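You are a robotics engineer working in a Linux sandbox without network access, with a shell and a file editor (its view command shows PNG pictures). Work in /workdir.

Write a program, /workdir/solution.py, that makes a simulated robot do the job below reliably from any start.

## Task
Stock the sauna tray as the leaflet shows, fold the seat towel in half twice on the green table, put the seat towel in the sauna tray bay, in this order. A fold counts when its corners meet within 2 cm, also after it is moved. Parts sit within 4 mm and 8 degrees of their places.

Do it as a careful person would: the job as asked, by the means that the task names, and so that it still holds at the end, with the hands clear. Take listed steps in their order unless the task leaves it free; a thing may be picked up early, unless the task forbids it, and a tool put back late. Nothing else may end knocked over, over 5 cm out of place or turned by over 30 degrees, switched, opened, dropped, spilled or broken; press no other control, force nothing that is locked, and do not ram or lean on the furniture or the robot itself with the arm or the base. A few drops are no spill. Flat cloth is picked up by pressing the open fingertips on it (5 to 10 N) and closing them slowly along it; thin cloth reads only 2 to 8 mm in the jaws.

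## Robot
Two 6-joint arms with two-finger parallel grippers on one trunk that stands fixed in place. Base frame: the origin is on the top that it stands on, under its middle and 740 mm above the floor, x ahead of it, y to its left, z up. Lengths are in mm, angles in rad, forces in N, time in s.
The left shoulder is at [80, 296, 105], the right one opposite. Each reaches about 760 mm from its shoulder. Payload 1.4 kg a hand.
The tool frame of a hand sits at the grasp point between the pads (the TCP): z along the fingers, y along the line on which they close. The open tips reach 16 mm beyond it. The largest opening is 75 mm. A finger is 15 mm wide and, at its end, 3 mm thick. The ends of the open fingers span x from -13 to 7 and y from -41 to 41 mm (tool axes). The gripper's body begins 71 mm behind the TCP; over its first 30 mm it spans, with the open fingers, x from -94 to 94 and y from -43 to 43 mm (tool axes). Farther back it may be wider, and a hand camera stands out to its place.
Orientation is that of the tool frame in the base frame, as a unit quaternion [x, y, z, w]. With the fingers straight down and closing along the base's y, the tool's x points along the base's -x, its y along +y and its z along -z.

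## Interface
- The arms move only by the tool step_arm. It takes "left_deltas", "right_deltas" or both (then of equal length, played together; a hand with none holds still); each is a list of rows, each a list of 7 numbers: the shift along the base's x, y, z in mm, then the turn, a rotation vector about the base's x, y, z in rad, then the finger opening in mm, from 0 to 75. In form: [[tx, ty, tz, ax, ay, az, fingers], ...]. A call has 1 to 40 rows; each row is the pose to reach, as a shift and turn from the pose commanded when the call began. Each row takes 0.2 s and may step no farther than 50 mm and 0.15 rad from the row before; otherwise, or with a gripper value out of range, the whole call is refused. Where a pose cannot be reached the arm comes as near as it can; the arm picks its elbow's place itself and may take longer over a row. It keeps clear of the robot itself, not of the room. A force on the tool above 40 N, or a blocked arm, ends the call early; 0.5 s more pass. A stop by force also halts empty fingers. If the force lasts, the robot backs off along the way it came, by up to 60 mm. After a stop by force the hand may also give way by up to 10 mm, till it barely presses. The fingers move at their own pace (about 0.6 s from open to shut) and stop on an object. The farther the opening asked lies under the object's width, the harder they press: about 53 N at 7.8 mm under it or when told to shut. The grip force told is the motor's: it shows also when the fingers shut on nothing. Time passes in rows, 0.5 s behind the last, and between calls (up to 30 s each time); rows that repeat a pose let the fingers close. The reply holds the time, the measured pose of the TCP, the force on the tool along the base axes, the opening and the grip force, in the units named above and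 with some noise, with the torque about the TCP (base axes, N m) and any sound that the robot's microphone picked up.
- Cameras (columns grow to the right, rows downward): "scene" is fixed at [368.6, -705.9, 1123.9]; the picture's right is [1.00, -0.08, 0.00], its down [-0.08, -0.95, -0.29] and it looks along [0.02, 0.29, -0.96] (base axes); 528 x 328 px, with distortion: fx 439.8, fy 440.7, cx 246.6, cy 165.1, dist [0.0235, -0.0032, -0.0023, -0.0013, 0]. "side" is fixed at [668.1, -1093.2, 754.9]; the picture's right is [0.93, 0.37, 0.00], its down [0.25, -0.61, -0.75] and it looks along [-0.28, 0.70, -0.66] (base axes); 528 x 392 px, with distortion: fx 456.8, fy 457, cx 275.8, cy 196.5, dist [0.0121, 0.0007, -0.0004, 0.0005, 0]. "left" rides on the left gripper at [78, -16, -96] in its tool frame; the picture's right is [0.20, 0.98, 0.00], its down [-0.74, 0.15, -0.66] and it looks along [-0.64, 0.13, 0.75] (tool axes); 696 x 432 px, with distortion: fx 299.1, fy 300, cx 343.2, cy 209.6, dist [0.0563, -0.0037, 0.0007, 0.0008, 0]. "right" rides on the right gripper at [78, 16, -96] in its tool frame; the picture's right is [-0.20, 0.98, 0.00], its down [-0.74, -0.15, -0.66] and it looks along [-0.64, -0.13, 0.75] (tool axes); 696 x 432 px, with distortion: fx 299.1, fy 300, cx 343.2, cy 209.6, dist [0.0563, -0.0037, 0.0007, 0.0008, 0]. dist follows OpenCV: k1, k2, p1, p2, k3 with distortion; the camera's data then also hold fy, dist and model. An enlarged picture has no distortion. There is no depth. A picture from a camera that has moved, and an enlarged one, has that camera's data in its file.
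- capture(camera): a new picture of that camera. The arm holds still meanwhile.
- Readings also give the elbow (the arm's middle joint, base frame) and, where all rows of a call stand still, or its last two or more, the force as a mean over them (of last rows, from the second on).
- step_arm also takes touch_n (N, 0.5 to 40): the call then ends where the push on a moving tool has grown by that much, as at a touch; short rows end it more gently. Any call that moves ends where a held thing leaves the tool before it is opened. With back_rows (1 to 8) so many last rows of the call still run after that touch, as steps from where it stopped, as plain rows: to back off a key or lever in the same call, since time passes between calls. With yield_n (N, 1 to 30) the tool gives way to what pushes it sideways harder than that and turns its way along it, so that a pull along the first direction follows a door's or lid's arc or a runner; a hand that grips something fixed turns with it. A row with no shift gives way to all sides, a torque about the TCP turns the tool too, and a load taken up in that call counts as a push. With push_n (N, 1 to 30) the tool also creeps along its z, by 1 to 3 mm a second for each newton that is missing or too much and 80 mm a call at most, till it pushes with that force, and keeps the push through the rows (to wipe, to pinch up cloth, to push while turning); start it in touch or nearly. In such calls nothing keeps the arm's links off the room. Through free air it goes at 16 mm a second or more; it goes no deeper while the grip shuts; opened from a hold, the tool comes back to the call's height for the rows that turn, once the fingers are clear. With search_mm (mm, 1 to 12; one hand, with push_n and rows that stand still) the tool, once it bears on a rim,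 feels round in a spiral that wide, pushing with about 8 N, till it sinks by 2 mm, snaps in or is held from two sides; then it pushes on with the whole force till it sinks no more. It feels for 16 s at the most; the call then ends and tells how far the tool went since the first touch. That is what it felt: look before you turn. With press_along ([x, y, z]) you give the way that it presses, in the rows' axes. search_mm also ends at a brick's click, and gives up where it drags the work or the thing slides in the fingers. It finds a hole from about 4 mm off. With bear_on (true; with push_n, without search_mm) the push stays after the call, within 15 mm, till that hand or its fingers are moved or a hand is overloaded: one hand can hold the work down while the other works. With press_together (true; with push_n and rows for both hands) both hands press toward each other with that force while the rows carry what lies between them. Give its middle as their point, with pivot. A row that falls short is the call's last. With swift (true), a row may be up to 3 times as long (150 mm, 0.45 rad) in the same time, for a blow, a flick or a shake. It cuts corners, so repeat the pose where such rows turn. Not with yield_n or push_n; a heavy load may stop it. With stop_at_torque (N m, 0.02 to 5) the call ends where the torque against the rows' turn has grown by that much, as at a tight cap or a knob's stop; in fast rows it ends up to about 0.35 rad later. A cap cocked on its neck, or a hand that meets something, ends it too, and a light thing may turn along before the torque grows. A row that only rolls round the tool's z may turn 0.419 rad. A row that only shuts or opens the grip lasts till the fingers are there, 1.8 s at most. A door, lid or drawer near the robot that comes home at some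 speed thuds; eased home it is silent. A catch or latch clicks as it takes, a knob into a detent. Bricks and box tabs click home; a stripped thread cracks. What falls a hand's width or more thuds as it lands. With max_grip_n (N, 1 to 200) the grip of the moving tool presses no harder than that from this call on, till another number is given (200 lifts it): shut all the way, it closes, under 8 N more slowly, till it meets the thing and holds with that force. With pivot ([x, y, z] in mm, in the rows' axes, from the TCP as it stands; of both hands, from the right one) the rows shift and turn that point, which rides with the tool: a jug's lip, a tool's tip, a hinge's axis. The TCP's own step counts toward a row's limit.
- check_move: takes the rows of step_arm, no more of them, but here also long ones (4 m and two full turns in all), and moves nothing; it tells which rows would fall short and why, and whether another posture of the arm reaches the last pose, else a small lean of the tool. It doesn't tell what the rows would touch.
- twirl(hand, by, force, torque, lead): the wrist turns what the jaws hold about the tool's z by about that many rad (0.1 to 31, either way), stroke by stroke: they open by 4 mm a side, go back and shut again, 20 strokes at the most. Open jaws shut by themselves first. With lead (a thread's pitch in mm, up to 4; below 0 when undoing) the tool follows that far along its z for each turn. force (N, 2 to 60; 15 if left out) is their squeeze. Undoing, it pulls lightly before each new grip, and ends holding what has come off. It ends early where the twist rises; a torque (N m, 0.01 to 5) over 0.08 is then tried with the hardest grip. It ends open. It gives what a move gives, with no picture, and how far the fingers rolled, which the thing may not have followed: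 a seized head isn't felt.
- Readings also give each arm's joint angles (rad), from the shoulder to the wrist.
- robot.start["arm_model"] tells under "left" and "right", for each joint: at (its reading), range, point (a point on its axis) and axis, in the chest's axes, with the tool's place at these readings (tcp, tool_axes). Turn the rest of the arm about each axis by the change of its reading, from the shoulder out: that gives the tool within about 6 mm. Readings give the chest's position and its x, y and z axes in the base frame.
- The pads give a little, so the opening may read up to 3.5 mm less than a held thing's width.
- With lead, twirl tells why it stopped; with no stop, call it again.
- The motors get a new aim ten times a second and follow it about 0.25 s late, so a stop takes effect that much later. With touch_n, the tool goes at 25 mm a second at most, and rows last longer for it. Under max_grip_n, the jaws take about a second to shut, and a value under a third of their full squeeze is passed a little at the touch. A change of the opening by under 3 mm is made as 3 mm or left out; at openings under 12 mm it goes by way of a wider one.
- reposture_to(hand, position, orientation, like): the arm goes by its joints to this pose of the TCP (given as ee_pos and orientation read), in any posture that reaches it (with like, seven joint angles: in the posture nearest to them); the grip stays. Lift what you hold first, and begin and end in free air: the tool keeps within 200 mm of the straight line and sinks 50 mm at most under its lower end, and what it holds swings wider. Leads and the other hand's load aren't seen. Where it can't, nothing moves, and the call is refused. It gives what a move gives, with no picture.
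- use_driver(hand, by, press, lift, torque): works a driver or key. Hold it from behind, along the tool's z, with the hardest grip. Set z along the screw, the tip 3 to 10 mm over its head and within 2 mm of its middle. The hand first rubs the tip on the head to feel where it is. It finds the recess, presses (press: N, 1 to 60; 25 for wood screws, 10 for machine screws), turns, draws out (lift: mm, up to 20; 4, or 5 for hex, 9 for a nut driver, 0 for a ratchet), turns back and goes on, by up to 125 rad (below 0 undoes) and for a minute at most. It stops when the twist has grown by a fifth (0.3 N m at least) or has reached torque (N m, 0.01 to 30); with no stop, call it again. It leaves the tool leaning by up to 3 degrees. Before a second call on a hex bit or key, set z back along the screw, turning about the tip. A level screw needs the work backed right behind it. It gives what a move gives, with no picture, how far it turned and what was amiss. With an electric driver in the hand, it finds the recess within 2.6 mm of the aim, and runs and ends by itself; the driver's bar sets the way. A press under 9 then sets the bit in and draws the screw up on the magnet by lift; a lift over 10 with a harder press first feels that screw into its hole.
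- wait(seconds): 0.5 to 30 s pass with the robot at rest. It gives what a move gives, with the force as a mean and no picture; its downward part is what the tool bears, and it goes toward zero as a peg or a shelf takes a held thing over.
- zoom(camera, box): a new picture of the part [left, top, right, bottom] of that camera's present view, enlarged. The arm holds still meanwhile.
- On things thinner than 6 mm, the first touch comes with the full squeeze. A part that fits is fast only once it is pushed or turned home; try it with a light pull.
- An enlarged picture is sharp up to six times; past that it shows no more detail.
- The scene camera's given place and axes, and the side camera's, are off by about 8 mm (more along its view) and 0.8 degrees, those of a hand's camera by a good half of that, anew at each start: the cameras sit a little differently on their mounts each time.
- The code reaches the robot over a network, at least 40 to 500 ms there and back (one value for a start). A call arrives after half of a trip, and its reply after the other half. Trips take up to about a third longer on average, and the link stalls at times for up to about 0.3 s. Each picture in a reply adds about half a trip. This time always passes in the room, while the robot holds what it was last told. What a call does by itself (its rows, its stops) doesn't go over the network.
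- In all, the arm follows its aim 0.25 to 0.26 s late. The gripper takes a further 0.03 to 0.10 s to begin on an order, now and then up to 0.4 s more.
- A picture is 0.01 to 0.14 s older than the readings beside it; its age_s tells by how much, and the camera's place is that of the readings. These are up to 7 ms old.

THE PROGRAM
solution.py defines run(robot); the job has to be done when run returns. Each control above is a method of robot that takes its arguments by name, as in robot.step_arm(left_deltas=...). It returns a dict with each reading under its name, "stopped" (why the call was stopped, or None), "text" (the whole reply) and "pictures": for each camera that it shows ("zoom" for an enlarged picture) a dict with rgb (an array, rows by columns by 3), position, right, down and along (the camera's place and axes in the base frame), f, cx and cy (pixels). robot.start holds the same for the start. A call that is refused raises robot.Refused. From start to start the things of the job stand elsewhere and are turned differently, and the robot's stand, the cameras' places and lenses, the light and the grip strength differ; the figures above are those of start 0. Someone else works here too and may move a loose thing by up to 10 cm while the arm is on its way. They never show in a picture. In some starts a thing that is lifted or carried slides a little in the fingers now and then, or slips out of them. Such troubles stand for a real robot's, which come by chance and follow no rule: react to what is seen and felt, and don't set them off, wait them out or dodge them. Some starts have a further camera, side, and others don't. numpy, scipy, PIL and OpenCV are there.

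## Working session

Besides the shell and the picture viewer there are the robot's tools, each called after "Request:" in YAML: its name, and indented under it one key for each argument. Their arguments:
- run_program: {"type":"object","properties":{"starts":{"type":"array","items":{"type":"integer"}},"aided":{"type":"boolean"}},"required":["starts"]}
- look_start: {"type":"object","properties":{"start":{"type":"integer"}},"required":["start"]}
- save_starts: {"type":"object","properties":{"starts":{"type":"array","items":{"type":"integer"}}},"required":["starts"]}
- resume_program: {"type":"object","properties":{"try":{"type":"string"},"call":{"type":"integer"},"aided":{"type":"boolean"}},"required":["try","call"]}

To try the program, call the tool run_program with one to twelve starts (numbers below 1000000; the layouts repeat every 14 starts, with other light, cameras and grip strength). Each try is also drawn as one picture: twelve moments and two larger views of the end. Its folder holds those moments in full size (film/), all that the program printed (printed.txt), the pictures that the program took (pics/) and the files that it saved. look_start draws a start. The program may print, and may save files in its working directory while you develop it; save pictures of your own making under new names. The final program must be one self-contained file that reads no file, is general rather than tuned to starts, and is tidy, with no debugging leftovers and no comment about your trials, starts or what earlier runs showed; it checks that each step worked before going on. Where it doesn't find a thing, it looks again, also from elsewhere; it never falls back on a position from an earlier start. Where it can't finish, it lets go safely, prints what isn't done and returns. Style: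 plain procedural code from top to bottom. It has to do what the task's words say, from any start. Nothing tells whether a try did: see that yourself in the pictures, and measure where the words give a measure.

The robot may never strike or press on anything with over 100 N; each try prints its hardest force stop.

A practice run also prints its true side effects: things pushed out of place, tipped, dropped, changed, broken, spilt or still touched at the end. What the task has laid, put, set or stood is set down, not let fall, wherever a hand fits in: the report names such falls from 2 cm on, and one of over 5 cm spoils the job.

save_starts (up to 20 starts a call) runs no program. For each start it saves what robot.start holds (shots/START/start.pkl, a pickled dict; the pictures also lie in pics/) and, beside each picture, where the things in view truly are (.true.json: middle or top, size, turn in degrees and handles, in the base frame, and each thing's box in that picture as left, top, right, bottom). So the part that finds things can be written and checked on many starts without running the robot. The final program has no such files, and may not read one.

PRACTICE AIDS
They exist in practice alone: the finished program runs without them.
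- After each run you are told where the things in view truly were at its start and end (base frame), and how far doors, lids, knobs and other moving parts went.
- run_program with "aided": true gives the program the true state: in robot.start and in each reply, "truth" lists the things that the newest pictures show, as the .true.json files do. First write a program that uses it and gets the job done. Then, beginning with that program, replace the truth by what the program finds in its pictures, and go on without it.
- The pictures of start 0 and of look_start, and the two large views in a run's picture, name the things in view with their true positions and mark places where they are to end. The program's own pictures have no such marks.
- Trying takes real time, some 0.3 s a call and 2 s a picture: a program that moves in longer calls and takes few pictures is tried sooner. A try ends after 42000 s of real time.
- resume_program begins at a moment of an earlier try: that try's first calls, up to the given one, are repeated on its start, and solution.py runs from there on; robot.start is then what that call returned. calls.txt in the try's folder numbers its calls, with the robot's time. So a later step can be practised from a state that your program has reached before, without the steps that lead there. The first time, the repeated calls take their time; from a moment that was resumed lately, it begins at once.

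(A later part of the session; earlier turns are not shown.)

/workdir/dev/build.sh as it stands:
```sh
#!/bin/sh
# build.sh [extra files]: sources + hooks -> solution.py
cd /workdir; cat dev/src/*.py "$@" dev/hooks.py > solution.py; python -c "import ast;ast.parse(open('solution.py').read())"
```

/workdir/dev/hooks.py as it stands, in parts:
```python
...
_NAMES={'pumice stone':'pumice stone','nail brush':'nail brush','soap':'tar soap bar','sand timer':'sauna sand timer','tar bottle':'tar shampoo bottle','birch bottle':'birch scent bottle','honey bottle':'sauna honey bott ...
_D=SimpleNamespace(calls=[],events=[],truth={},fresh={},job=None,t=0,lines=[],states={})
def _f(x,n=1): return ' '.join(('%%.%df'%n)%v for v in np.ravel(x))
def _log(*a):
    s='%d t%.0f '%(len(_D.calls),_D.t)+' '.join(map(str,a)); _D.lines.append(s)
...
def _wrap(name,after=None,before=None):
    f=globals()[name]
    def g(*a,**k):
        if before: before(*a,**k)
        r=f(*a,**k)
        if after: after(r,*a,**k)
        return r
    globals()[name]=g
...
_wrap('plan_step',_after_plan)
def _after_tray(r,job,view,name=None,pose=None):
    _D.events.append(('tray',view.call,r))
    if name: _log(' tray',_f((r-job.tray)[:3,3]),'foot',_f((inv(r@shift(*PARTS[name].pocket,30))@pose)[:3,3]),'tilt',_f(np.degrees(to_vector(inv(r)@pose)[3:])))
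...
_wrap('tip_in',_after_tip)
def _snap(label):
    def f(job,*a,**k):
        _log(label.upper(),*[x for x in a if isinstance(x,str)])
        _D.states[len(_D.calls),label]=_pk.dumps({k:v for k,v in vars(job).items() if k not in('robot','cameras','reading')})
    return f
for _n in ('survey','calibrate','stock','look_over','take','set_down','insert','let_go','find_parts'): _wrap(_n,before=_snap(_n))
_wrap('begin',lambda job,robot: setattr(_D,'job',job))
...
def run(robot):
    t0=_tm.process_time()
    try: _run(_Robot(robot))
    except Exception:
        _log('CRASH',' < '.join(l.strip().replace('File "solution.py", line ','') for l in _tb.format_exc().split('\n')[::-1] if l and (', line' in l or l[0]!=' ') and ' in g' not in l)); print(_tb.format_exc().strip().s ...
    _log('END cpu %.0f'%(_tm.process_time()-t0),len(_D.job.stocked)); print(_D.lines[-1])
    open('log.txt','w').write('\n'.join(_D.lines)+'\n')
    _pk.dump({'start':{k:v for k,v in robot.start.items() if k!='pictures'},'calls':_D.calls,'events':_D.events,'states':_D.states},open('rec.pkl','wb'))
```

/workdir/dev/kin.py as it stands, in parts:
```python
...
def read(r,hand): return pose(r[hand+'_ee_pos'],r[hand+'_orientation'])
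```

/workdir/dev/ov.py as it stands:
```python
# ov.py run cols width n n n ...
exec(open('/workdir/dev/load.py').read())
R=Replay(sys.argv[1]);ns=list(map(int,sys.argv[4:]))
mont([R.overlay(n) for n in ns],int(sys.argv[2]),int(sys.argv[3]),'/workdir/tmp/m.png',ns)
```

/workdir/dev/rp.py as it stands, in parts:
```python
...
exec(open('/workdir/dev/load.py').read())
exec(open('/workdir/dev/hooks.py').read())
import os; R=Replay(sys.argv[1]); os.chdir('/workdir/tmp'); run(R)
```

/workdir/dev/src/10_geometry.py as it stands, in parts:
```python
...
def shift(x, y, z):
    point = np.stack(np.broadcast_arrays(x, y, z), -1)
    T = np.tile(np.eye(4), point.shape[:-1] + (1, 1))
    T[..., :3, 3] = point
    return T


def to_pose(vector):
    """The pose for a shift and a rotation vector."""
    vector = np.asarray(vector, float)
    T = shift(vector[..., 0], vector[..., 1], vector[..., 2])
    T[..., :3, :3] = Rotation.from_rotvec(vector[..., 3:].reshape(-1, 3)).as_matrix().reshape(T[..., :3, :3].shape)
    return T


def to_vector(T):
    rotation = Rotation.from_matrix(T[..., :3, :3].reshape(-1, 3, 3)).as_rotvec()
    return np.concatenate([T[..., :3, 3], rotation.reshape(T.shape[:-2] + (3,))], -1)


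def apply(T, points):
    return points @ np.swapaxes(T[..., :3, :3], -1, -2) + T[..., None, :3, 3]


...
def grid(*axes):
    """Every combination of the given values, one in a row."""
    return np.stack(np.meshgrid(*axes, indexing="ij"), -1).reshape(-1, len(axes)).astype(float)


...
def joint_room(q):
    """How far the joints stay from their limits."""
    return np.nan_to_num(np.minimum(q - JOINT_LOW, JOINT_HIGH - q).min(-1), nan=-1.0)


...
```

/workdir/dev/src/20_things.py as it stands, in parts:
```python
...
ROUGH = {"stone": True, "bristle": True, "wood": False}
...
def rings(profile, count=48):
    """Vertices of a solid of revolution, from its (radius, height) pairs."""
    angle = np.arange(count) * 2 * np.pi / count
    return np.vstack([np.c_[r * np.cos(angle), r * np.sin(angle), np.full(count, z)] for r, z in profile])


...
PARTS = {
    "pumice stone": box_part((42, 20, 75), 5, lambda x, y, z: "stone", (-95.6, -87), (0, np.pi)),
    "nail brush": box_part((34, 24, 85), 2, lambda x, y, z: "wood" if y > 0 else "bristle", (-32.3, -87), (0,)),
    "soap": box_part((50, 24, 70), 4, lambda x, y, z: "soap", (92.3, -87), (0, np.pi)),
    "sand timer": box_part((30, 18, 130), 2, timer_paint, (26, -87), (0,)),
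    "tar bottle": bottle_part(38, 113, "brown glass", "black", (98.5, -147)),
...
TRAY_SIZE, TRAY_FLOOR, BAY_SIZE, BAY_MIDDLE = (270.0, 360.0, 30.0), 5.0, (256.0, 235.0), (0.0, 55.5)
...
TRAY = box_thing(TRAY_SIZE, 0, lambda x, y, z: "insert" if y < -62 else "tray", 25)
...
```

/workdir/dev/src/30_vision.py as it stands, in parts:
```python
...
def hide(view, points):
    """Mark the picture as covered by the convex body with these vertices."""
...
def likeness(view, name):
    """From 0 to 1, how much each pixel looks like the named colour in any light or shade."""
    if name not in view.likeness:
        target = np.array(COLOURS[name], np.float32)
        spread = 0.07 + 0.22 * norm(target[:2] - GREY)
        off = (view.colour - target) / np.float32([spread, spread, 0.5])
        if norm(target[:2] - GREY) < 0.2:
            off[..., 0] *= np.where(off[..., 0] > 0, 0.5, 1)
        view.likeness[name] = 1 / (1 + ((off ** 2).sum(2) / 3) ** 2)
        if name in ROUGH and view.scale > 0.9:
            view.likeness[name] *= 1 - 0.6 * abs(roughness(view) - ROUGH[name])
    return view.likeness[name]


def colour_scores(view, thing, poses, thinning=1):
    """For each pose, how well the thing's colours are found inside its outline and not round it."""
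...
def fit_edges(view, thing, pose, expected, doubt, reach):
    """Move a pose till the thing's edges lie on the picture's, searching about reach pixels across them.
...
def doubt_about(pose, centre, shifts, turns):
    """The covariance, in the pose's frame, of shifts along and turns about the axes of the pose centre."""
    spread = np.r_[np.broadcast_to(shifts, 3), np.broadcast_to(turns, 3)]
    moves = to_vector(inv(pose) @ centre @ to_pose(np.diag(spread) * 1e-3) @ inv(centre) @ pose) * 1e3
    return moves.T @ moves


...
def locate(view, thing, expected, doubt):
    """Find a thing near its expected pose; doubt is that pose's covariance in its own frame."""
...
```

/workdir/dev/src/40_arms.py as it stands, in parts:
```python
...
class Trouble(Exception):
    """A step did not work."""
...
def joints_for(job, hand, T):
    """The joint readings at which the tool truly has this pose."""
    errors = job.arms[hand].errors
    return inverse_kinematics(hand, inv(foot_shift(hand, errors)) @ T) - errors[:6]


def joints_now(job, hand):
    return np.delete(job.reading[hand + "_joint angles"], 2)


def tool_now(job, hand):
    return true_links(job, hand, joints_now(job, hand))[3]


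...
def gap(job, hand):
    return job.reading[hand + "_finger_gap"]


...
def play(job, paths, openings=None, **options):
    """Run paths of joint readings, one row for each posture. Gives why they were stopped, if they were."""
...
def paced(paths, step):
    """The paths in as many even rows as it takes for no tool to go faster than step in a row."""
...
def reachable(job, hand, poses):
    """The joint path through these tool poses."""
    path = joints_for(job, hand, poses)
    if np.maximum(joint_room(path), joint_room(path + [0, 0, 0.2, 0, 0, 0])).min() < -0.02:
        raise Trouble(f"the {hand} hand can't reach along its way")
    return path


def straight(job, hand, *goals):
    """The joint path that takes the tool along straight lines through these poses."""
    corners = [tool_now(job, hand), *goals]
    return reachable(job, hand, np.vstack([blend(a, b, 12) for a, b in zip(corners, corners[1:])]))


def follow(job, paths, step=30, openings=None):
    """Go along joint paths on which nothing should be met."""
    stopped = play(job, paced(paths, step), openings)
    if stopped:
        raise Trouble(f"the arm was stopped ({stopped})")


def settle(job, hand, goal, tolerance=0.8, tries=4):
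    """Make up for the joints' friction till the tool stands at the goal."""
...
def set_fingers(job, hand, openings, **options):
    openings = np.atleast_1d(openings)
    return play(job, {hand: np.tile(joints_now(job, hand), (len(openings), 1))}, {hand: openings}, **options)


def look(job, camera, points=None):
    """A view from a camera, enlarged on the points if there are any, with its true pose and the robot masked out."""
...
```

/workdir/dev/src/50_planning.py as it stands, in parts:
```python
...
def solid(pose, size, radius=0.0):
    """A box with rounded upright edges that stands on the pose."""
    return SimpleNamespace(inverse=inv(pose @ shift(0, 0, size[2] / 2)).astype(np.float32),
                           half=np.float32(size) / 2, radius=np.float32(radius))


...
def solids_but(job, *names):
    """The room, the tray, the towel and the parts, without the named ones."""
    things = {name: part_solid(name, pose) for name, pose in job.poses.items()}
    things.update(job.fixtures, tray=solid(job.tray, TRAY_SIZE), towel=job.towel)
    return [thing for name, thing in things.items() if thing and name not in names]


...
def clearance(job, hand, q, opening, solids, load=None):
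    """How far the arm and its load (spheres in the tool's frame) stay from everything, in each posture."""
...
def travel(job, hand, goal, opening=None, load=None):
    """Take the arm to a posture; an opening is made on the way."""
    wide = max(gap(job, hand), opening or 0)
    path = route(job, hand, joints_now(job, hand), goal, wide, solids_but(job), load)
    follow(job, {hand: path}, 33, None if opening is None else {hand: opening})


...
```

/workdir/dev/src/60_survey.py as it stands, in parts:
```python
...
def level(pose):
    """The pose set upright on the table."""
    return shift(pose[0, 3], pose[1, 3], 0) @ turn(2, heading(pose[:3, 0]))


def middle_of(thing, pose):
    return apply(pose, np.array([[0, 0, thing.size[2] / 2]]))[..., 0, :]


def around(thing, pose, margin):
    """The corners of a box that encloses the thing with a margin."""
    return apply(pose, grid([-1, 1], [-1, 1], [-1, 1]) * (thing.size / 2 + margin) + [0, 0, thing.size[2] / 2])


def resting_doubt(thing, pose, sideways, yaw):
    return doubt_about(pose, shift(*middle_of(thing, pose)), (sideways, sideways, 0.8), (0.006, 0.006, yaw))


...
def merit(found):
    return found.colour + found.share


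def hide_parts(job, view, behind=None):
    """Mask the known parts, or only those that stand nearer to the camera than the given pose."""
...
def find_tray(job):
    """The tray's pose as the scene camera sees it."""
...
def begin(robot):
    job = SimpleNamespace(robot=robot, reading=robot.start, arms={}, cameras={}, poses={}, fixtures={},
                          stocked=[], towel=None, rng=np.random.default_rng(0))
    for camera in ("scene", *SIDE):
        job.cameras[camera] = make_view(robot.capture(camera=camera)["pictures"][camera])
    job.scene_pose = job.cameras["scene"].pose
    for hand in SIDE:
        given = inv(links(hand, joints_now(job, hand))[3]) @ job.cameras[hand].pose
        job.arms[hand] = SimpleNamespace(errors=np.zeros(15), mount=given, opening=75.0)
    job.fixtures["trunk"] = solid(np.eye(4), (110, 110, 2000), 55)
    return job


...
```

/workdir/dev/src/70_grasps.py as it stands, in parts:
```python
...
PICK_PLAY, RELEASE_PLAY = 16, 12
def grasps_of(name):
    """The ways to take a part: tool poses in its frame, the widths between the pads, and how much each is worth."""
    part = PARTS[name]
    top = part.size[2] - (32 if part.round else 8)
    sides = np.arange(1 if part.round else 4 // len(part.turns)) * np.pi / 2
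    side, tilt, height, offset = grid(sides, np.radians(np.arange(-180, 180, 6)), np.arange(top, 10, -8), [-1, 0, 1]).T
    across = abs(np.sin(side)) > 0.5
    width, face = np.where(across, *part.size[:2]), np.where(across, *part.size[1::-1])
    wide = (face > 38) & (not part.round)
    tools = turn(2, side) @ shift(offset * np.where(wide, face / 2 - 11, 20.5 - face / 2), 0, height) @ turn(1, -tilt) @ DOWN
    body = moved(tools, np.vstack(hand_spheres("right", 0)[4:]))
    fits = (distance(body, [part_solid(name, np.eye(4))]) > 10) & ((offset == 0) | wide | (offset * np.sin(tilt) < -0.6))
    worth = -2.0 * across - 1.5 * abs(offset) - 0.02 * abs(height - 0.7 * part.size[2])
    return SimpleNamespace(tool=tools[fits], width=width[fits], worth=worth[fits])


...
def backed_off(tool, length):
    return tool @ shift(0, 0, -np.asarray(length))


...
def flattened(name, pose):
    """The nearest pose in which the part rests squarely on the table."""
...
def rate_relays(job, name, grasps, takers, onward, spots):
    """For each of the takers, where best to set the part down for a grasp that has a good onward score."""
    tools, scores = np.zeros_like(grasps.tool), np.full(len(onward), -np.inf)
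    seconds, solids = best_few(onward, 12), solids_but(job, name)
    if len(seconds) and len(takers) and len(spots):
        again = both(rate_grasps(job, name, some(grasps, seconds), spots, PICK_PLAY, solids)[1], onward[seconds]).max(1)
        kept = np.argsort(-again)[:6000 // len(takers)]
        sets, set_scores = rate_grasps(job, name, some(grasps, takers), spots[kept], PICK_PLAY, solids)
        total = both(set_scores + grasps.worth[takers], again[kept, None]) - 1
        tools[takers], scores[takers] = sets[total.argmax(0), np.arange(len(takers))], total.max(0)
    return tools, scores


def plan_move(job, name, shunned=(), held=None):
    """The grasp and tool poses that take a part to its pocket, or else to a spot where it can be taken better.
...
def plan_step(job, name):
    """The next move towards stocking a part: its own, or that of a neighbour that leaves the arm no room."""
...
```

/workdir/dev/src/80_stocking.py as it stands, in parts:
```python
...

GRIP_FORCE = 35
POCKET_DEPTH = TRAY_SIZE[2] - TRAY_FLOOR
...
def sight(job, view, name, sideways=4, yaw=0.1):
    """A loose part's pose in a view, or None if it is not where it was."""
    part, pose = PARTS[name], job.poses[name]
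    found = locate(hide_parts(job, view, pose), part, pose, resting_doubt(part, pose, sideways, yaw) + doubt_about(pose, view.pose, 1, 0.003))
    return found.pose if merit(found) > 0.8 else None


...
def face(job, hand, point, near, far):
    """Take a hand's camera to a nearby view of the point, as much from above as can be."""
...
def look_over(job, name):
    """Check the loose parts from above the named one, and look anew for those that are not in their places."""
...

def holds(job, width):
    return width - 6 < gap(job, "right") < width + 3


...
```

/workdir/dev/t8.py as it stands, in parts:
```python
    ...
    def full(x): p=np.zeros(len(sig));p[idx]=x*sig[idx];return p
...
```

View /workdir/runs/016_start0/film.png

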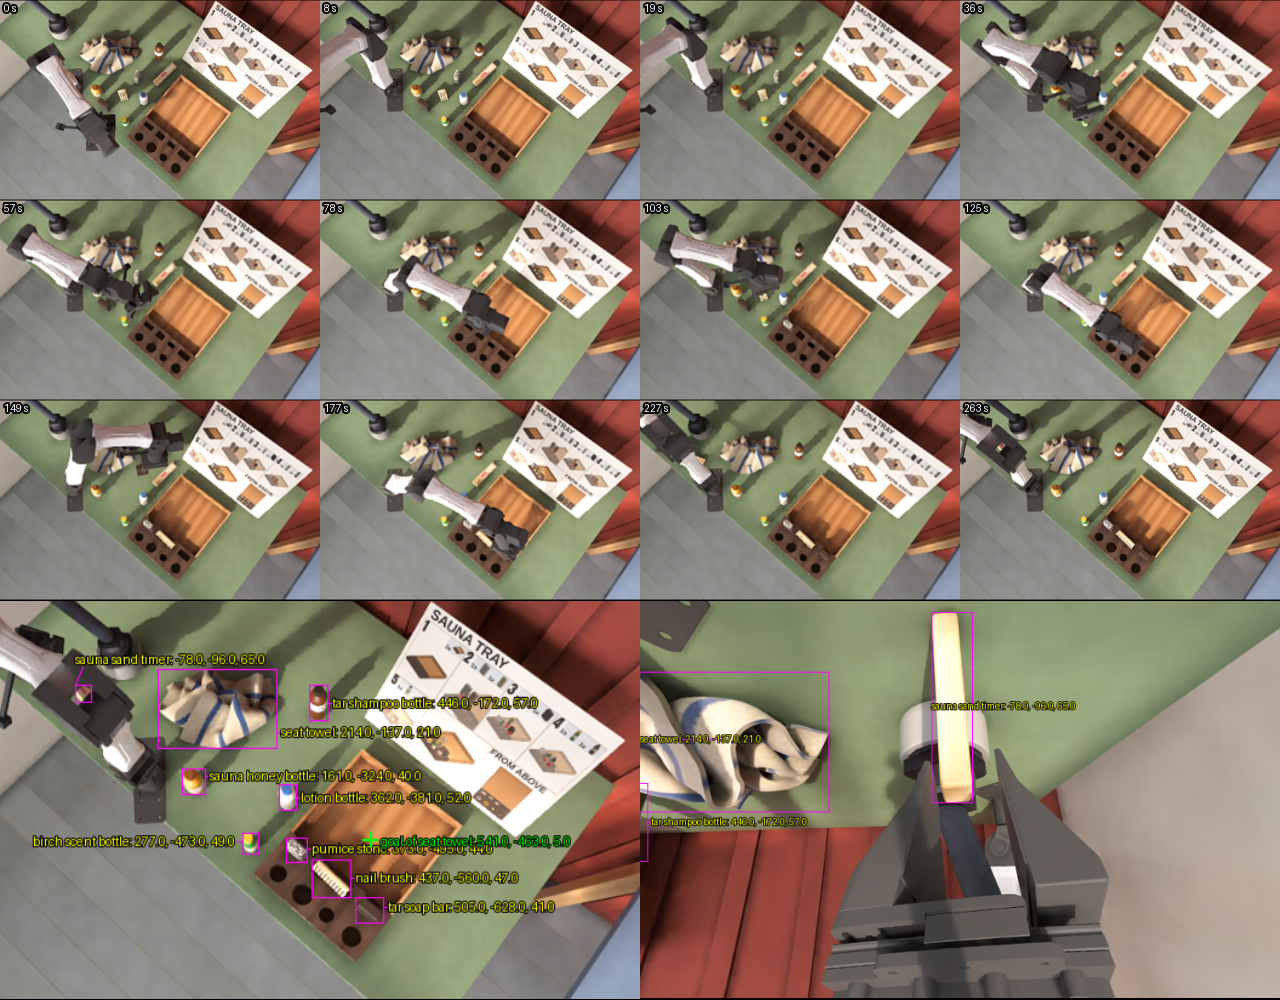

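```bash
cd /workdir; awk '$1>=82 && $1<=94' runs/016_start0/log.txt | cut -c1-175; echo; awk '$1>=214' runs/016_start1/log.txt | cut -c1-200;echo; awk '$1>=166' runs/016_start0/log.txt | cut -c1-170;  python dev/ov.py 016_start0 3 530 82 85 87 168 159 161
```

```text
82 t109   locate 82 right nail brush col 0.39 share 0.74 moved 1.9 0.3 -1.1 | 0.1 -4.4 -0.0 err 0.3 0.3 -0.9
82 t109   held 82 nail brush moved 3.5 0.2 0.7 | -0.1 -4.4 0.0 err 0.3 0.3 -0.9
82 t109 INSERT
83 t113   step r 13 d 139.8 -186.5 24.9 at 418 -547 134 F 2 -1 -1 gap 23.2 30.6  
84 t113   held 84 nail brush moved 0.8 -0.1 0.6 | 0.0 0.1 -0.0 err 0.5 1.8 3.8
84 t113  tray 1.1 -0.0 1.0 foot -1.4 0.4 29.8 tilt 0.4 0.2 0.1
85 t118   step r 20 d -5.1 -2.1 -11.0 at 411 -551 120 F 2 -1 -0 gap 23.2 30.5 {'touch_n': 7} 
86 t122   step r 14 d -3.1 -0.5 -7.7 at 407 -550 113 F 2 -2 1 gap 23.2 30.9 {'touch_n': 7} 
87 t122   held 87 nail brush moved 0.2 0.1 0.4 | 0.0 0.0 0.0 err 0.4 0.8 3.3
87 t122  tray 0.2 -0.3 1.7 foot 2.4 3.6 8.8 tilt 9.9 -7.5 0.1
88 t123   step r 1 d 1.0 -0.7 1.5 at 410 -551 115 F -1 0 -1 gap 23.2 30.4  
89 t125   step r 7 d -1.3 -0.0 -22.5 at 408 -550 107 F -1 2 -1 gap 23.2 31.0 {'touch_n': 7} stopped in row 5 (right hand): the force on the tool changed by as much as was aske
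90 t128   step r 12 d 9.7 1.3 -9.5 at 418 -549 102 F -1 0 7 gap 23.2 30.9 {'touch_n': 22} 
91 t130   step r 10 d -0.1 0.1 -29.3 at 434 -563 86 F -2 0 -1 gap 23.2 30.7 {'touch_n': 7} stopped in row 9 (right hand): the force on the tool changed by as much as was asked
92 t131   step r 4 d -0.0 0.0 -12.0 at 433 -563 86 F -2 1 -0 gap 23.2 30.8 {'touch_n': 7} stopped in row 2 (right hand): the force on the tool changed by as much as was asked;
92 t131 TIP nail brush -1.0 -1.0 depth 21.1 dz -1.7 foot 26.9 0.9 6.0
92 t131 LET_GO
93 t133   step r 2 d 0.0 0.0 0.0 at 433 -562 86 F -1 2 -1 gap 36.2 0.1  
94 t134   step r 5 d -8.6 8.2 53.7 at 424 -554 136 F -0 -0 -1 gap 36.2 0.0  
94 t134 STOCK soap
94 t134 LOOK_OVER soap

214 t319   step r 2 d 11.3 4.4 -10.8 at 446 -190 95 F -1 -0 0 gap 54.3 0.0  
215 t320   step r 5 d 20.8 11.0 -33.2 at 466 -179 61 F -1 -0 1 gap 54.3 0.0  
216 t322   step r 3 d 0.0 0.0 0.0 at 467 -178 61 F 0 0 1 gap 35.7 31.9 {'max_grip_n': 35} 
217 t324   step r 4 d 0.1 0.0 38.0 at 467 -178 96 F 2 0 -2 gap 35.7 31.6  
218 t324   locate 218 right tar bottle col 0.48 share 0.66 moved 4.7 -1.4 -2.0 | -0.4 -3.7 0.0 err 1.8 3.8 -2.4
218 t324   held 218 tar bottle moved -1.1 -0.9 0.4 | 0.1 -0.1 -0.1 err 1.8 3.9 0.0
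218 t324 INSERT
219 t327   step r 19 d 5.6 -494.3 25.6 at 524 -288 142 F 0 -0 -1 gap 0.0 5.2  stopped in row 5 (right hand): the held thing left the tool; the commanded pose is now the
219 t327 CRASH <run_path>.Trouble: the arm was stopped (stopped in row 5 (right hand): the held thing left the tool; the commanded pose is now the measured one) < 596, in follow < 721, in travel < 132
219 t327 END cpu 42 4

166 t257   locate 166 right sand timer col 0.47 share 0.59 moved 5.1 3.9 1.8 | 0.2 0.5 3.2 err -6.6 2.9 1.8
166 t257 PLAN sand timer pocket 14 t30 h90 w18
166 t257 TAKE
167 t262   step r 20 d -32.8 44.5 -37.6 at -106 -115 142 F 0 0 0 gap 34.0 0.1  
168 t262   locate 168 right sand timer col 0.30 share 0.44 moved 4.1 -7.0 0.3 | 0.5 -0.1 -12.0 err 1.9 3.2 2.0
168 t262 CRASH <run_path>.Trouble: the sand timer is no longer where it was < 1296, in take < 1430, in stock < 1451, in run < 1529, in run < Traceback (most recent call l
168 t262 END cpu 30 3Traceback (most recent call last):
  File "/workdir/dev/ov.py", line 4, in <module>
    mont([R.overlay(n) for n in ns],int(sys.argv[2]),int(sys.argv[3]),'/workdir/tmp/m.png',ns)
          ~~~~~~~~~^^^
  File "<string>", line 61, in overlay
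  File "<string>", line 50, in view
  File "<string>", line 14, in pic
IndexError: list index out of range
```

```bash
cd /workdir; python dev/ov.py 016_start0 3 530 82 84 87 168 159 161
```

```text
(no output)
```

View /workdir/tmp/m.png

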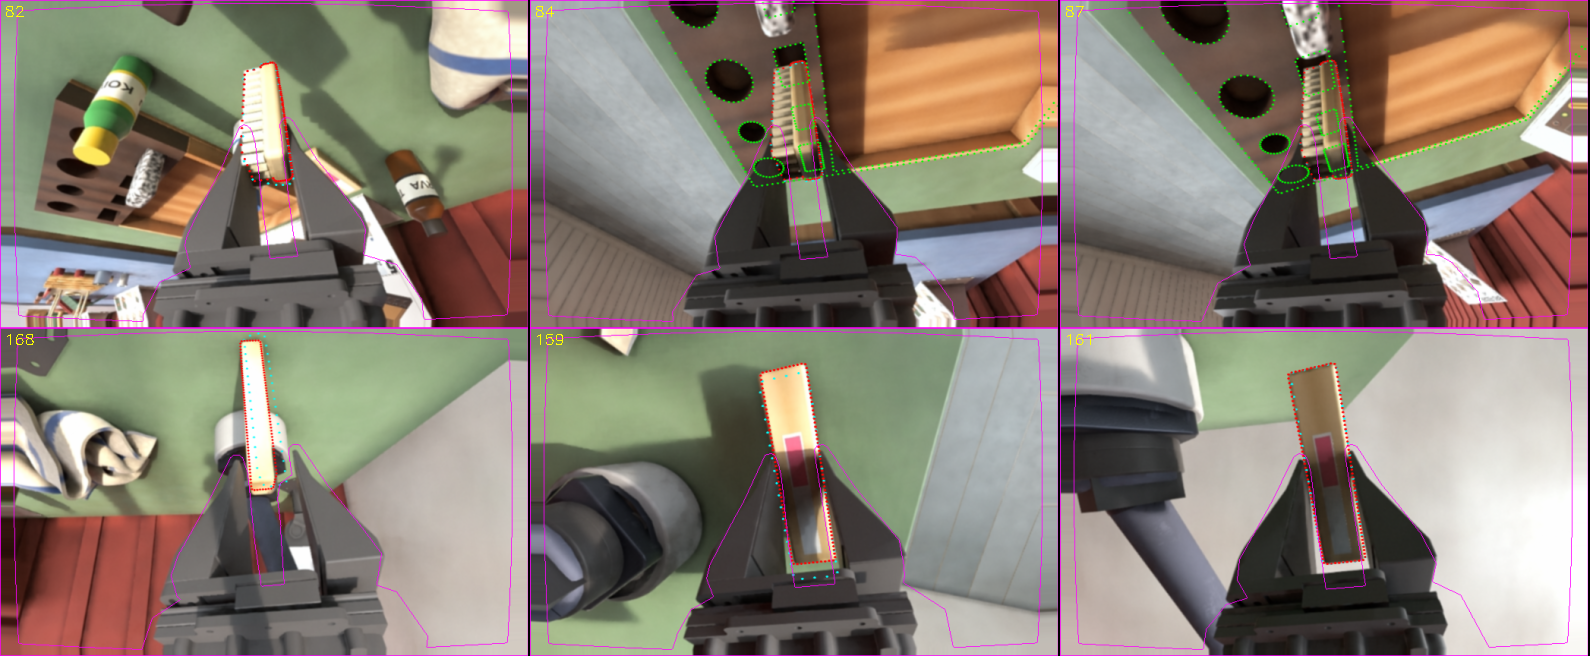

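```bash
cd /workdir; python - <<'EOF'
p='/workdir/dev/src/80_stocking.py'
s=open(p).read()
a=s.index('def holds(job')
s=s[:a]+'''def holding(job):
    return job.load is not None and job.load.width - 6 < gap(job, "right") < job.load.width + 3


def load_pose(job):
    return tool_now(job, "right") @ job.load.held


def tool_for(job, pose):
    """The tool's pose that gives the held part this pose."""
    return pose @ inv(job.load.held)


def see_load(job, slides=(0, 6, 12, 18, 24), turned=False):
    """Look at the held part, which may have slid down by about one of these lengths, or turned. Gives the view."""
    if not holding(job):
        raise Trouble(f"the {job.load.name} slipped out of the fingers")
    part, tool, view, fits = PARTS[job.load.name], tool_now(job, "right"), look(job, "right"), []
    view.scale = view.lens[0, 0] / 130
    for slide in slides:
        pose = tool @ shift(*-slide * tool[2, :3] * [1, 0, 1]) @ job.load.held
        pose, _, share = fit_edges(view, part, pose, pose, doubt_about(pose, tool, (1.5, 1.2, 1.5), (0.006, 0.008, 0.008)), 6)
        colour = colour_scores(view, part, pose[None])[0]
        fits.append((share + 0.5 * colour - 0.04 * (slide > 0), share, colour, pose))
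    _, share, colour, pose = max(fits, key=lambda fit: fit[0])
    if turned or share < 0.6 or colour < 0.25:
        found = locate(view, part, load_pose(job), doubt_about(load_pose(job), tool, (8, 1.2, 8), (0.012, 0.25, 0.012)))
        pose = found.pose if merit(found) > share + colour + 0.1 * (not turned) else pose
    job.load.held = inv(tool) @ pose
    for piece in part.pieces:
        hide(view, apply(pose, piece))
    return view


def lower(job, hand, *goals, step=3.5):
    """Go gently through these poses till the hand meets something. Tells whether it did."""
    return play(job, paced({hand: straight(job, hand, *goals)}, step), touch_n=7) is not None


def lift(job, hand, height, step=12):
    follow(job, {hand: straight(job, hand, shift(0, 0, height) @ tool_now(job, hand))}, step)


def take(job, plan):
    """Grasp a part and lift it."""
    name, part, opening = plan.name, PARTS[plan.name], min(plan.width + PICK_PLAY, 75)
    job.poses[name] = plan.pick @ inv(plan.grasp)
    travel(job, "right", joints_for(job, "right", backed_off(plan.pick, 55)), opening)
    pose = sight(job, look(job, "right"), name)
    if pose is None or norm(around(part, pose, 0) - around(part, job.poses[name], 0), axis=1).max() > 14:
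        del job.poses[name]
        raise Trouble(f"the {name} is no longer where it was")
    follow(job, {"right": straight(job, "right", backed_off(pose @ plan.grasp, 40))}, 15)
    del job.poses[name]
    follow(job, {"right": straight(job, "right", pose @ plan.grasp)}, 10)
    settle(job, "right", pose @ plan.grasp, 1.5, 2)
    set_fingers(job, "right", [0] * 3, max_grip_n=GRIP_FORCE)
    held = inv(tool_now(job, "right")) @ pose
    job.load = SimpleNamespace(name=name, width=plan.width, held=shift(0, -middle_of(part, held)[1], 0) @ held)
    if not holding(job):
        let_go(job, PICK_PLAY)
        raise Trouble(f"the fingers missed the {name}")
    lift(job, "right", 38)
    see_load(job)


def let_go(job, play_room):
    """Open the fingers and draw them back."""
    opening, job.load = min(job.load.width + play_room, 75), None
    set_fingers(job, "right", [opening] * 2)
    follow(job, {"right": straight(job, "right", backed_off(tool_now(job, "right"), 55))}, 12)


def carry(job, goal):
    """Bring the held part over a pose and look at it there. Gives the view."""
    part = PARTS[job.load.name]
    points = apply(job.load.held, np.vstack([part.skin[::7, :3], part.pieces[0][::19]]))
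    load = np.c_[points, np.full(len(points), 2)]
    postures = joints_for(job, "right", tool_for(job, shift(0, 0, np.array([30, 24, 18, 12])) @ goal))
    room = clearance(job, "right", postures, job.load.width, solids_but(job), load)
    travel(job, "right", postures[(room > room.max() - 2).argmax()], load=load)
    return see_load(job)


def set_down(job, rest):
    """Put the held part on the table."""
    carry(job, shift(0, 0, 10) @ rest)
    lower(job, "right", *tool_for(job, shift(0, 0, [20, -20]) @ rest))
    job.poses[job.load.name] = flattened(job.load.name, load_pose(job))
    let_go(job, PICK_PLAY)


def move_tray(job, tray):
    job.tray, change = level(tray), level(tray) @ inv(job.tray)
    job.poses.update({name: change @ job.poses[name] for name in job.stocked})


def see_tray(job, view):
    """The tray's pose in a close view."""
    doubt = doubt_about(job.tray, view.pose, 1.5, 0.005) + resting_doubt(TRAY, job.tray, 1.5, 0.008)
    tray, _, share = fit_edges(hide_parts(job, view), TRAY, job.tray, job.tray, doubt, 5)
    if share < 0.45:
        raise Trouble("the tray is no longer where it was")
    return tray


def tipped(part, side, stages):
    """Poses of a part over its seat as it leans towards a corner.

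    A stage gives the share of the lean, how far the corner is inside the walls, and how far under the rim.
    """
    lean = np.cross([0, 0, 1], side * (0.2 if part.round else np.minimum(4.5 / part.size, 0.17)))
    corner = side * part.size / 2
    poses = [to_pose([*corner - inset * side + [0, 0, POCKET_DEPTH - sunk], *share * lean]) for share, inset, sunk in stages]
    return poses @ shift(*-corner)


def roomiest_sides(job, seated):
    """The corners towards which the held part can lean over its pocket, those with the most room first."""
    part = PARTS[job.load.name]
    sides = rings([(1, 0)], 8) if part.round else grid([-1, 1], [-1, 1], [0])
    tools = tool_for(job, seated @ [tipped(part, side, [(1, 4, -6), (1, -4, 4)]) for side in sides])
    top = apply(job.load.held, part.pieces[0][part.pieces[0][:, 2] > 40])
    room = clearance(job, "right", joints_for(job, "right", tools), job.load.width, solids_but(job), np.c_[top, 0 * top[:, 0]]).min(1)
    return sides[np.argsort(-room)][:(room > min(room.max() - 1, 6)).sum()]


def tip_in(job, seat, side):
    """Dip the held part into its pocket by a corner, draw it against the walls, right it and lower it.

    Gives how deep it went in, or 0 if it strayed from the pocket.
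    """
    part, seated = PARTS[job.load.name], job.tray @ seat
    above, dipped = tipped(part, side, [(1, 4, -6), (1, 4, 13)])
    if not lower(job, "right", tool_for(job, seated @ above), step=5):
        seated = see_tray(job, see_load(job, (0,))) @ seat
        settle(job, "right", tool_for(job, seated @ above), 1.5, 1)
        lower(job, "right", tool_for(job, seated @ dipped), step=3)
    beyond = POCKET_DEPTH - apply(inv(seated) @ load_pose(job), side[None] * part.size / 2)[0, 2] - 3.5
    if beyond < 4:
        job.load.held, beyond = inv(tool_now(job, "right")) @ shift(0, 0, beyond) @ load_pose(job), 0
    stages = [(1, 1, 3), (1, -2, 3), (1, -5, 3.5), *np.linspace((0.8, -5, 4), (0, -5, 6), 6), (0, -4, 7), (0, -2, 7), (0, -1, 7)]
    play(job, {"right": reachable(job, "right", tool_for(job, shift(0, 0, -beyond) @ seated @ tipped(part, side, stages)))}, touch_n=22)
    for drop, step in ((7, 2), (32, 3.5), (14, 3.5)):
        lower(job, "right", shift(0, 0, -drop) @ tool_now(job, "right"), step=step)
        *aside, height = (inv(seated) @ load_pose(job))[:3, 3]
        if norm(aside) > 8 or not 3 < height < POCKET_DEPTH - 7:
            break
    return (POCKET_DEPTH - height) * (norm(aside) < 8)


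def is_seated(job, view, name):
    """Whether the view shows the part standing in its pocket rather than on the rim or not at all."""
    part, pose, merits = PARTS[name], job.poses[name], []
    view = hide_parts(job, view, pose)
    view.floor = TRAY_SIZE[2] + 2
    for height in (0, POCKET_DEPTH):
        raised = shift(0, 0, height) @ pose
        raised, _, share = fit_edges(view, part, raised, raised, doubt_about(raised, raised, 2, 0.02), 6)
        merits.append(share + colour_scores(view, part, raised[None])[0])
    return merits[0] > max(0.5, merits[1] - 0.1)


def check_seated(job, name):
    """Look at a stocked part, if need be from further places; one that isn't seated is to be found anew."""
    for reach in (None, 200, 300):
        if reach:
            face(job, "right", job.poses[name][:3, 3], reach, reach + 60)
        if is_seated(job, look(job, "right"), name):
            return
    job.stocked.remove(name)
    del job.poses[name]
    raise Trouble(f"the {name} does not stand in its pocket")


def insert(job, rest):
    """Stand the held part in its pocket."""
    name, seat = job.load.name, inv(job.tray) @ rest
    move_tray(job, see_tray(job, carry(job, shift(0, 0, POCKET_DEPTH) @ rest)))
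    for attempt in range(4):
        sides = roomiest_sides(job, job.tray @ seat)
        depth = tip_in(job, seat, sides[attempt % len(sides)])
        if depth > POCKET_DEPTH - 7 and holding(job):
            job.poses[name] = job.tray @ seat
            job.stocked.append(name)
            let_go(job, RELEASE_PLAY)
            return check_seated(job, name)
        lift(job, "right", max(TRAY_SIZE[2] - load_pose(job)[2, 3], 0) + 12, 8)
        see_load(job, turned=True)
    raise Trouble(f"the {name} does not go into its pocket")


def recover(job):
    """After trouble, get the hand clear and make sure of the tray's place."""
    if job.load and not holding(job):
        job.load = None
    for height in (40, 20):
        raised = joints_for(job, "right", shift(0, 0, height) @ tool_now(job, "right"))
        if tool_now(job, "right")[2, 3] < 140 and joint_room(raised) > 0:
            play(job, paced({"right": np.array([joints_now(job, "right"), raised])}, 10))
    tray = find_tray(job)
    if norm(around(TRAY, tray, 0) - around(TRAY, job.tray, 0), axis=1).max() > 10:
        move_tray(job, tray)


def stock(job, name):
    """Get a part into its pocket, by way of other moves if need be. After trouble it is put down and found anew."""
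    troubled = False
    for _ in range(14):
        try:
            if troubled:
                troubled = False
                recover(job)
            if job.load:
                plan = plan_move(job, job.load.name, [solid(job.tray, TRAY_SIZE)], job.load.held)
            else:
                look_over(job, name)
                plan = plan_step(job, name)
                take(job, plan)
            (insert if plan.pocket else set_down)(job, plan.rest)
        except Trouble as trouble:
            print(f"Trying again: {trouble}.")
            troubled = True
        if name in job.stocked:
            return
    raise Trouble(f"the {name} could not be stocked")
'''
s=s.replace('GRIP_FORCE = 35','GRIP_FORCE = 55')
s=s.replace("return found.pose if merit(found) > 0.8 else None","return found.pose if merit(found) > 0.7 and found.colour > 0.15 else None")
open(p,'w').write(s)

p='/workdir/dev/src/60_survey.py'
s=open(p).read()
s=s.replace("stocked=[], towel=None,","stocked=[], load=None, towel=None,")
open(p,'w').write(s)

p='/workdir/dev/src/30_vision.py'
s=open(p).read()
s=s.replace("""        if name in ROUGH and""","""        if target[2] > 0.4:
            view.likeness[name] = np.maximum(view.likeness[name], np.float32(0.7) * (view.rgb[..., :2].min(2) > 246))
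        if name in ROUGH and""")
open(p,'w').write(s)

p='/workdir/dev/src/70_grasps.py'
s=open(p).read()
s=s.replace("- 0.02 * abs(height - 0.7 * part.size[2])","- 0.06 * abs(height - 0.6 * part.size[2])")
s=s.replace("again[kept, None]) - 1\n","again[kept, None]) - 1 - 2 * (spots[kept, :1, 3] < 0)\n")
open(p,'w').write(s)

p='/workdir/dev/hooks.py'
s=open(p).read()
a=s.index("def _after_tray"); b=s.index("def _snap")
s=s[:a]+'''def _after_tray(r,job,view):
    _D.events.append(('tray',view.call,r)); name=job.load and job.load.name
    if name: _log(' tray',_f((r-job.tray)[:3,3]),'foot',_f((inv(r@shift(*PARTS[name].pocket,30))@load_pose(job))[:3,3]),'tilt',_f(np.degrees(to_vector(inv(r)@load_pose(job))[3:])))
_wrap('see_tray',_after_tray)
def _before_held(job,*a,**k): _D.held=job.load.held.copy()
def _after_held(view,job,*a,**k):
    name=job.load.name; pose=load_pose(job); t=_D.fresh.get(_NAMES[name]); d=to_vector(job.load.held@inv(_D.held))
    _D.events.append(('locate',view.call,name,tool_now(job,'right')@_D.held,None,SimpleNamespace(pose=pose)))
    _log('  held',view.call,name,'moved',_f(d[:3]),'|',_f(np.degrees(d[3:])),'err',_f(middle_of(PARTS[name],pose)-t['centre']) if t else '')
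_wrap('see_load',_after_held,_before_held)
_D.tip=None
def _before_tip(job,seat,side): _D.tip=job.tray@seat; _D.trace=[]; _D.held0=job.load.held.copy()
def _after_tip(r,job,seat,side):
    _log('TIP',job.load.name,_f(side[:2]),'depth %.1f'%r,'dz %.1f'%((load_pose(job)-tool_now(job,'right')@_D.held0)[2,3]),'|'.join(_D.trace[-4:])); _D.tip=None
_wrap('tip_in',_after_tip,_before_tip)
def _after_play(r,job,*a,**k):
    if _D.tip is not None and job.load: _D.trace.append(_f((inv(_D.tip)@load_pose(job))[:3,3]*[1,1,-1]+[0,0,25],0)+' F%.0f'%job.reading['right_force'][2]+('*' if r else ''))
_wrap('play',_after_play)
_wrap('is_seated',lambda r,job,view,name:_log('seated',name,r))
_print=print
def print(*a): _log('SAY',*a); _print(*a)
'''+s[b:]
s=s.replace("print(_D.lines[-1])","_print(_D.lines[-1])").replace("print(_tb.format_exc()","_print(_tb.format_exc()")
s=s.replace("'let_go','find_parts')","'let_go','find_parts','recover')")
open(p,'w').write(s)
EOF
cat > dev/sum.sh <<'EOF'
#!/bin/sh
for f in /workdir/runs/$1_start*/log.txt; do echo "== $f"; grep -E "${2:-TIP|relay|CRASH|SAY|END|seated.*False}" $f | grep -v "  step" | cut -c1-${3:-150}; done
EOF
chmod +x dev/sum.sh; dev/build.sh; echo ok
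```

```text
ok
```

Request:
run_program:
  starts: [0,1,2,3]
  aided: true

```text
start 0: the program ran to its end; ended at 204 s after 170 calls; force stops 0; side effects: none; picture: runs/017_start0/film.png
truly, at the start (base frame, mm): tar shampoo bottle middle [446.0, -172.0, 57.0], turned 150.0 degrees; lotion bottle middle [362.0, -381.0, 52.0], turned -80.0 degrees; birch scent bottle middle [277.0, -473.0, 49.0], turned 8.0 degrees; sauna honey bottle middle [161.0, -324.0, 40.0], turned -136.0 degrees; tar soap bar middle [194.0, -393.0, 35.0], turned -39.0 degrees; sauna sand timer middle [464.0, -266.0, 9.0], turned -49.0 degrees; nail brush middle [276.0, -357.0, 43.0], turned 11.0 degrees; pumice stone middle [342.0, -276.0, 38.0], turned -110.0 degrees; seat towel middle [214.0, -137.0, 21.0], its own corners [[191.0, -116.0, 3.0], [102.0, -80.0, 6.0], [129.0, -212.0, 8.0], [345.0, -72.0, 3.0]], 27% lying open; green table top [375.0, -191.0, 0.0], turned -45.0 degrees; sauna tray bay top [541.0, -463.0, 5.0], turned -45.0 degrees; sauna tray middle [502.0, -502.0, 15.0], turned -45.0 degrees
truly, at the end (base frame, mm): tar shampoo bottle middle [446.0, -172.0, 57.0], turned 150.0 degrees; lotion bottle middle [362.0, -381.0, 52.0], turned -80.0 degrees; birch scent bottle middle [277.0, -473.0, 49.0], turned 8.0 degrees; sauna honey bottle middle [161.0, -324.0, 40.0], turned -136.0 degrees; tar soap bar middle [504.0, -451.0, 18.0], turned 18.0 degrees; sauna sand timer middle [464.0, -266.0, 9.0], turned -49.0 degrees; nail brush middle [418.0, -540.0, 49.0], turned -45.0 degrees; pumice stone middle [373.0, -496.0, 44.0], turned 135.0 degrees; seat towel middle [214.0, -137.0, 21.0], its own corners [[191.0, -116.0, 3.0],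 [102.0, -80.0, 6.0], [129.0, -212.0, 8.0], [345.0, -72.0, 3.0]], 27% lying open; green table top [375.0, -191.0, 0.0], turned -45.0 degrees; sauna tray bay top [541.0, -463.0, 5.0], turned -45.0 degrees; sauna tray middle [502.0, -502.0, 15.0], turned -45.0 degrees; leaflet middle [765.0, -281.0, 133.0], turned -47.0 degrees
Trying again: the arm was stopped (stopped in row 8 (right hand): the held thing left the tool; the commanded pose is now the measured one).
Trying again: the hand has no way to take the soap.
Trying again: the hand has no way to take the soap.
Trying again: the tray is not to be seen.
Trying again: the tray is not to be seen.
Trying again: the tray is not to be seen.
Trying again: the tray is not to be seen.
Trying again: the tray is not to be seen.
Trying again: the hand has no way to take the soap.
Trying again: the tray is not to be seen.
Trying again: the tray is not to be seen.
Trying again: the hand has no way to take the soap.
Trying again: the tray is not to be seen.
<run_path>.Trouble: the soap could not be stocked
170 t202 END cpu 37 2

start 1: the program ran to its end; ended at 476 s after 389 calls; force stops 0; side effects: none; picture: runs/017_start1/film.png
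truly, at the start (base frame, mm): tar shampoo bottle middle [466.0, -176.0, 57.0], turned 115.0 degrees; lotion bottle middle [417.0, -241.0, 52.0], turned -8.0 degrees; birch scent bottle middle [280.0, -426.0, 49.0], turned 175.0 degrees; sauna honey bottle middle [140.0, -359.0, 40.0], turned -57.0 degrees; tar soap bar middle [357.0, -401.0, 35.0], turned -115.0 degrees; sauna sand timer middle [437.0, -313.0, 9.0], turned -37.0 degrees; nail brush middle [351.0, -314.0, 43.0], turned 159.0 degrees; pumice stone middle [233.0, -380.0, 38.0], turned -74.0 degrees; seat towel middle [233.0, -166.0, 21.0], its own corners [[197.0, -155.0, 3.0], [108.0, -168.0, 4.0], [208.0, -282.0, 5.0], [326.0, -29.0, 3.0]], 29% lying open; green table top [375.0, -191.0, 0.0], turned -45.0 degrees; sauna tray bay top [541.0, -463.0, 5.0], turned -45.0 degrees; sauna tray middle [502.0, -502.0, 15.0], turned -45.0 degrees
truly, at the end (base frame, mm): tar shampoo bottle middle [466.0, -176.0, 57.0], turned 115.0 degrees; lotion bottle middle [417.0, -241.0, 52.0], turned -8.0 degrees; birch scent bottle middle [280.0, -426.0, 49.0], turned 175.0 degrees; sauna honey bottle middle [140.0, -359.0, 40.0], turned -57.0 degrees; tar soap bar middle [505.0, -627.0, 41.0], turned 135.0 degrees; sauna sand timer middle [389.0, -360.0, 65.0], turned -100.0 degrees; nail brush middle [418.0, -540.0, 49.0], turned -45.0 degrees; pumice stone middle [373.0, -497.0, 44.0], turned -45.0 degrees; seat towel middle [233.0, -166.0, 21.0], its own corners [[197.0, -155.0, 3.0], [108.0, -168.0, 4.0], [208.0, -282.0, 5.0], [326.0, -29.0, 3.0]], 29% lying open; green table top [375.0, -191.0, 0.0], turned -45.0 degrees; sauna tray bay top [541.0, -463.0, 5.0], turned -45.0 degrees; sauna tray middle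 [502.0, -502.0, 15.0], turned -45.0 degrees; leaflet middle [750.0, -287.0, 133.0], turned -41.0 degrees
Trying again: the sand timer is no longer where it was.
Trying again: the sand timer is no longer where it was.
Trying again: the sand timer is no longer where it was.
Trying again: the sand timer is no longer where it was.
Trying again: the sand timer is no longer where it was.
Trying again: the sand timer is no longer where it was.
Trying again: the sand timer is no longer where it was.
Trying again: the sand timer is no longer where it was.
Trying again: the sand timer is no longer where it was.
Trying again: the sand timer is no longer where it was.
Trying again: the sand timer is no longer where it was.
Trying again: the sand timer is no longer where it was.
<run_path>.Trouble: the sand timer could not be stocked
389 t476 END cpu 83 3

start 2: the program ran to its end; ended at 551 s after 393 calls; force stops 0; side effects: none; picture: runs/017_start2/film.png
truly, at the start (base frame, mm): tar shampoo bottle middle [453.0, -198.0, 57.0], turned -25.0 degrees; lotion bottle middle [154.0, -330.0, 52.0], turned 131.0 degrees; birch scent bottle middle [250.0, -316.0, 49.0], turned -47.0 degrees; sauna honey bottle middle [179.0, -428.0, 40.0], turned -138.0 degrees; tar soap bar middle [300.0, -375.0, 35.0], turned 103.0 degrees; sauna sand timer middle [482.0, -267.0, 9.0], turned -44.0 degrees; nail brush middle [354.0, -253.0, 43.0], turned -136.0 degrees; pumice stone middle [242.0, -461.0, 38.0], turned 78.0 degrees; seat towel middle [217.0, -139.0, 21.0], its own corners [[182.0, -137.0, 3.0], [99.0, -172.0, 3.0], [236.0, -263.0, 3.0], [270.0, 8.0, 3.0]], 29% lying open; green table top [375.0, -191.0, 0.0], turned -45.0 degrees; sauna tray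 bay top [541.0, -463.0, 5.0], turned -45.0 degrees; sauna tray middle [502.0, -502.0, 15.0], turned -45.0 degrees
truly, at the end (base frame, mm): tar shampoo bottle middle [453.0, -198.0, 57.0], turned -25.0 degrees; lotion bottle middle [154.0, -330.0, 52.0], turned 131.0 degrees; birch scent bottle middle [250.0, -316.0, 49.0], turned -47.0 degrees; sauna honey bottle middle [179.0, -428.0, 40.0], turned -138.0 degrees; tar soap bar middle [504.0, -629.0, 41.0], turned 135.0 degrees; sauna sand timer middle [436.0, -325.0, 65.0], turned -57.0 degrees; nail brush middle [417.0, -541.0, 49.0], turned -45.0 degrees; pumice stone middle [373.0, -496.0, 44.0], turned 135.0 degrees; seat towel middle [217.0, -139.0, 21.0], its own corners [[182.0, -137.0, 3.0], [99.0, -172.0, 3.0], [236.0, -263.0, 3.0], [270.0, 8.0, 3.0]], 29% lying open; green table top [375.0, -191.0, 0.0], turned -45.0 degrees; sauna tray bay top [541.0, -463.0, 5.0], turned -45.0 degrees; sauna tray middle [502.0, -502.0, 15.0], turned -45.0 degrees; leaflet middle [753.0, -277.0, 133.0], turned -45.0 degrees
Trying again: the sand timer is no longer where it was.
Trying again: the sand timer is no longer where it was.
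Trying again: the sand timer is no longer where it was.
Trying again: the sand timer is no longer where it was.
Trying again: the sand timer is no longer where it was.
Trying again: the sand timer is no longer where it was.
Trying again: the sand timer is no longer where it was.
Trying again: the sand timer is no longer where it was.
Trying again: the sand timer is no longer where it was.
Trying again: the sand timer is no longer where it was.
Trying again: the sand timer is no longer where it was.
Trying again: the sand timer is no longer where it was.
<run_path>.Trouble: the sand timer could not be stocked
393 t551 END cpu 73 3

start 3: the program ran to its end; ended at 301 s after 207 calls; force stops 0; side effects: st timer is still touched; picture: runs/017_start3/film.png
truly, at the start (base frame, mm): tar shampoo bottle middle [389.0, -237.0, 57.0], turned 175.0 degrees; lotion bottle middle [214.0, -383.0, 52.0], turned 178.0 degrees; birch scent bottle middle [288.0, -411.0, 49.0], turned -101.0 degrees; sauna honey bottle middle [158.0, -332.0, 40.0], turned 169.0 degrees; tar soap bar middle [381.0, -367.0, 35.0], turned 99.0 degrees; sauna sand timer middle [453.0, -283.0, 9.0], turned -45.0 degrees; nail brush middle [314.0, -304.0, 43.0], turned -63.0 degrees; pumice stone middle [256.0, -505.0, 38.0], turned 50.0 degrees; seat towel middle [253.0, -141.0, 22.0], its own corners [[225.0, -122.0, 3.0], [132.0, -112.0, 5.0], [191.0, -238.0, 6.0], [366.0, -44.0, 3.0]], 27% lying open; green table top [375.0, -191.0, 0.0], turned -45.0 degrees; sauna tray bay top [541.0, -463.0, 5.0], turned -45.0 degrees; sauna tray middle [502.0, -502.0, 15.0], turned -45.0 degrees
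truly, at the end (base frame, mm): tar shampoo bottle middle [389.0, -237.0, 57.0], turned 175.0 degrees; lotion bottle middle [214.0, -383.0, 52.0], turned 178.0 degrees; birch scent bottle middle [288.0, -411.0, 49.0], turned -101.0 degrees; sauna honey bottle middle [158.0, -332.0, 40.0], turned 169.0 degrees; tar soap bar middle [506.0, -628.0, 41.0], turned 135.0 degrees; sauna sand timer middle [-4.0, -139.0, 630.0], turned 27.0 degrees; nail brush middle [418.0, -542.0, 49.0], turned -45.0 degrees; pumice stone middle [372.0, -496.0, 44.0], turned 135.0 degrees; seat towel middle [253.0, -141.0, 22.0], its own corners [[225.0, -122.0, 3.0], [132.0, -112.0, 5.0], [191.0, -238.0, 6.0], [366.0, -44.0, 3.0]], 27% lying open; green table top [375.0, -191.0, 0.0], turned -45.0 degrees; sauna tray bay top [541.0, -463.0, 5.0], turned -45.0 degrees
Trying again: the arm was stopped (stopped in row 4 (right hand): the held thing left the tool; the commanded pose is now the measured one).
Trying again: no room for the right arm at its goal.
Refused: row 1 steps farther than a row can; nothing moved
206 t301 END cpu 41 3
```

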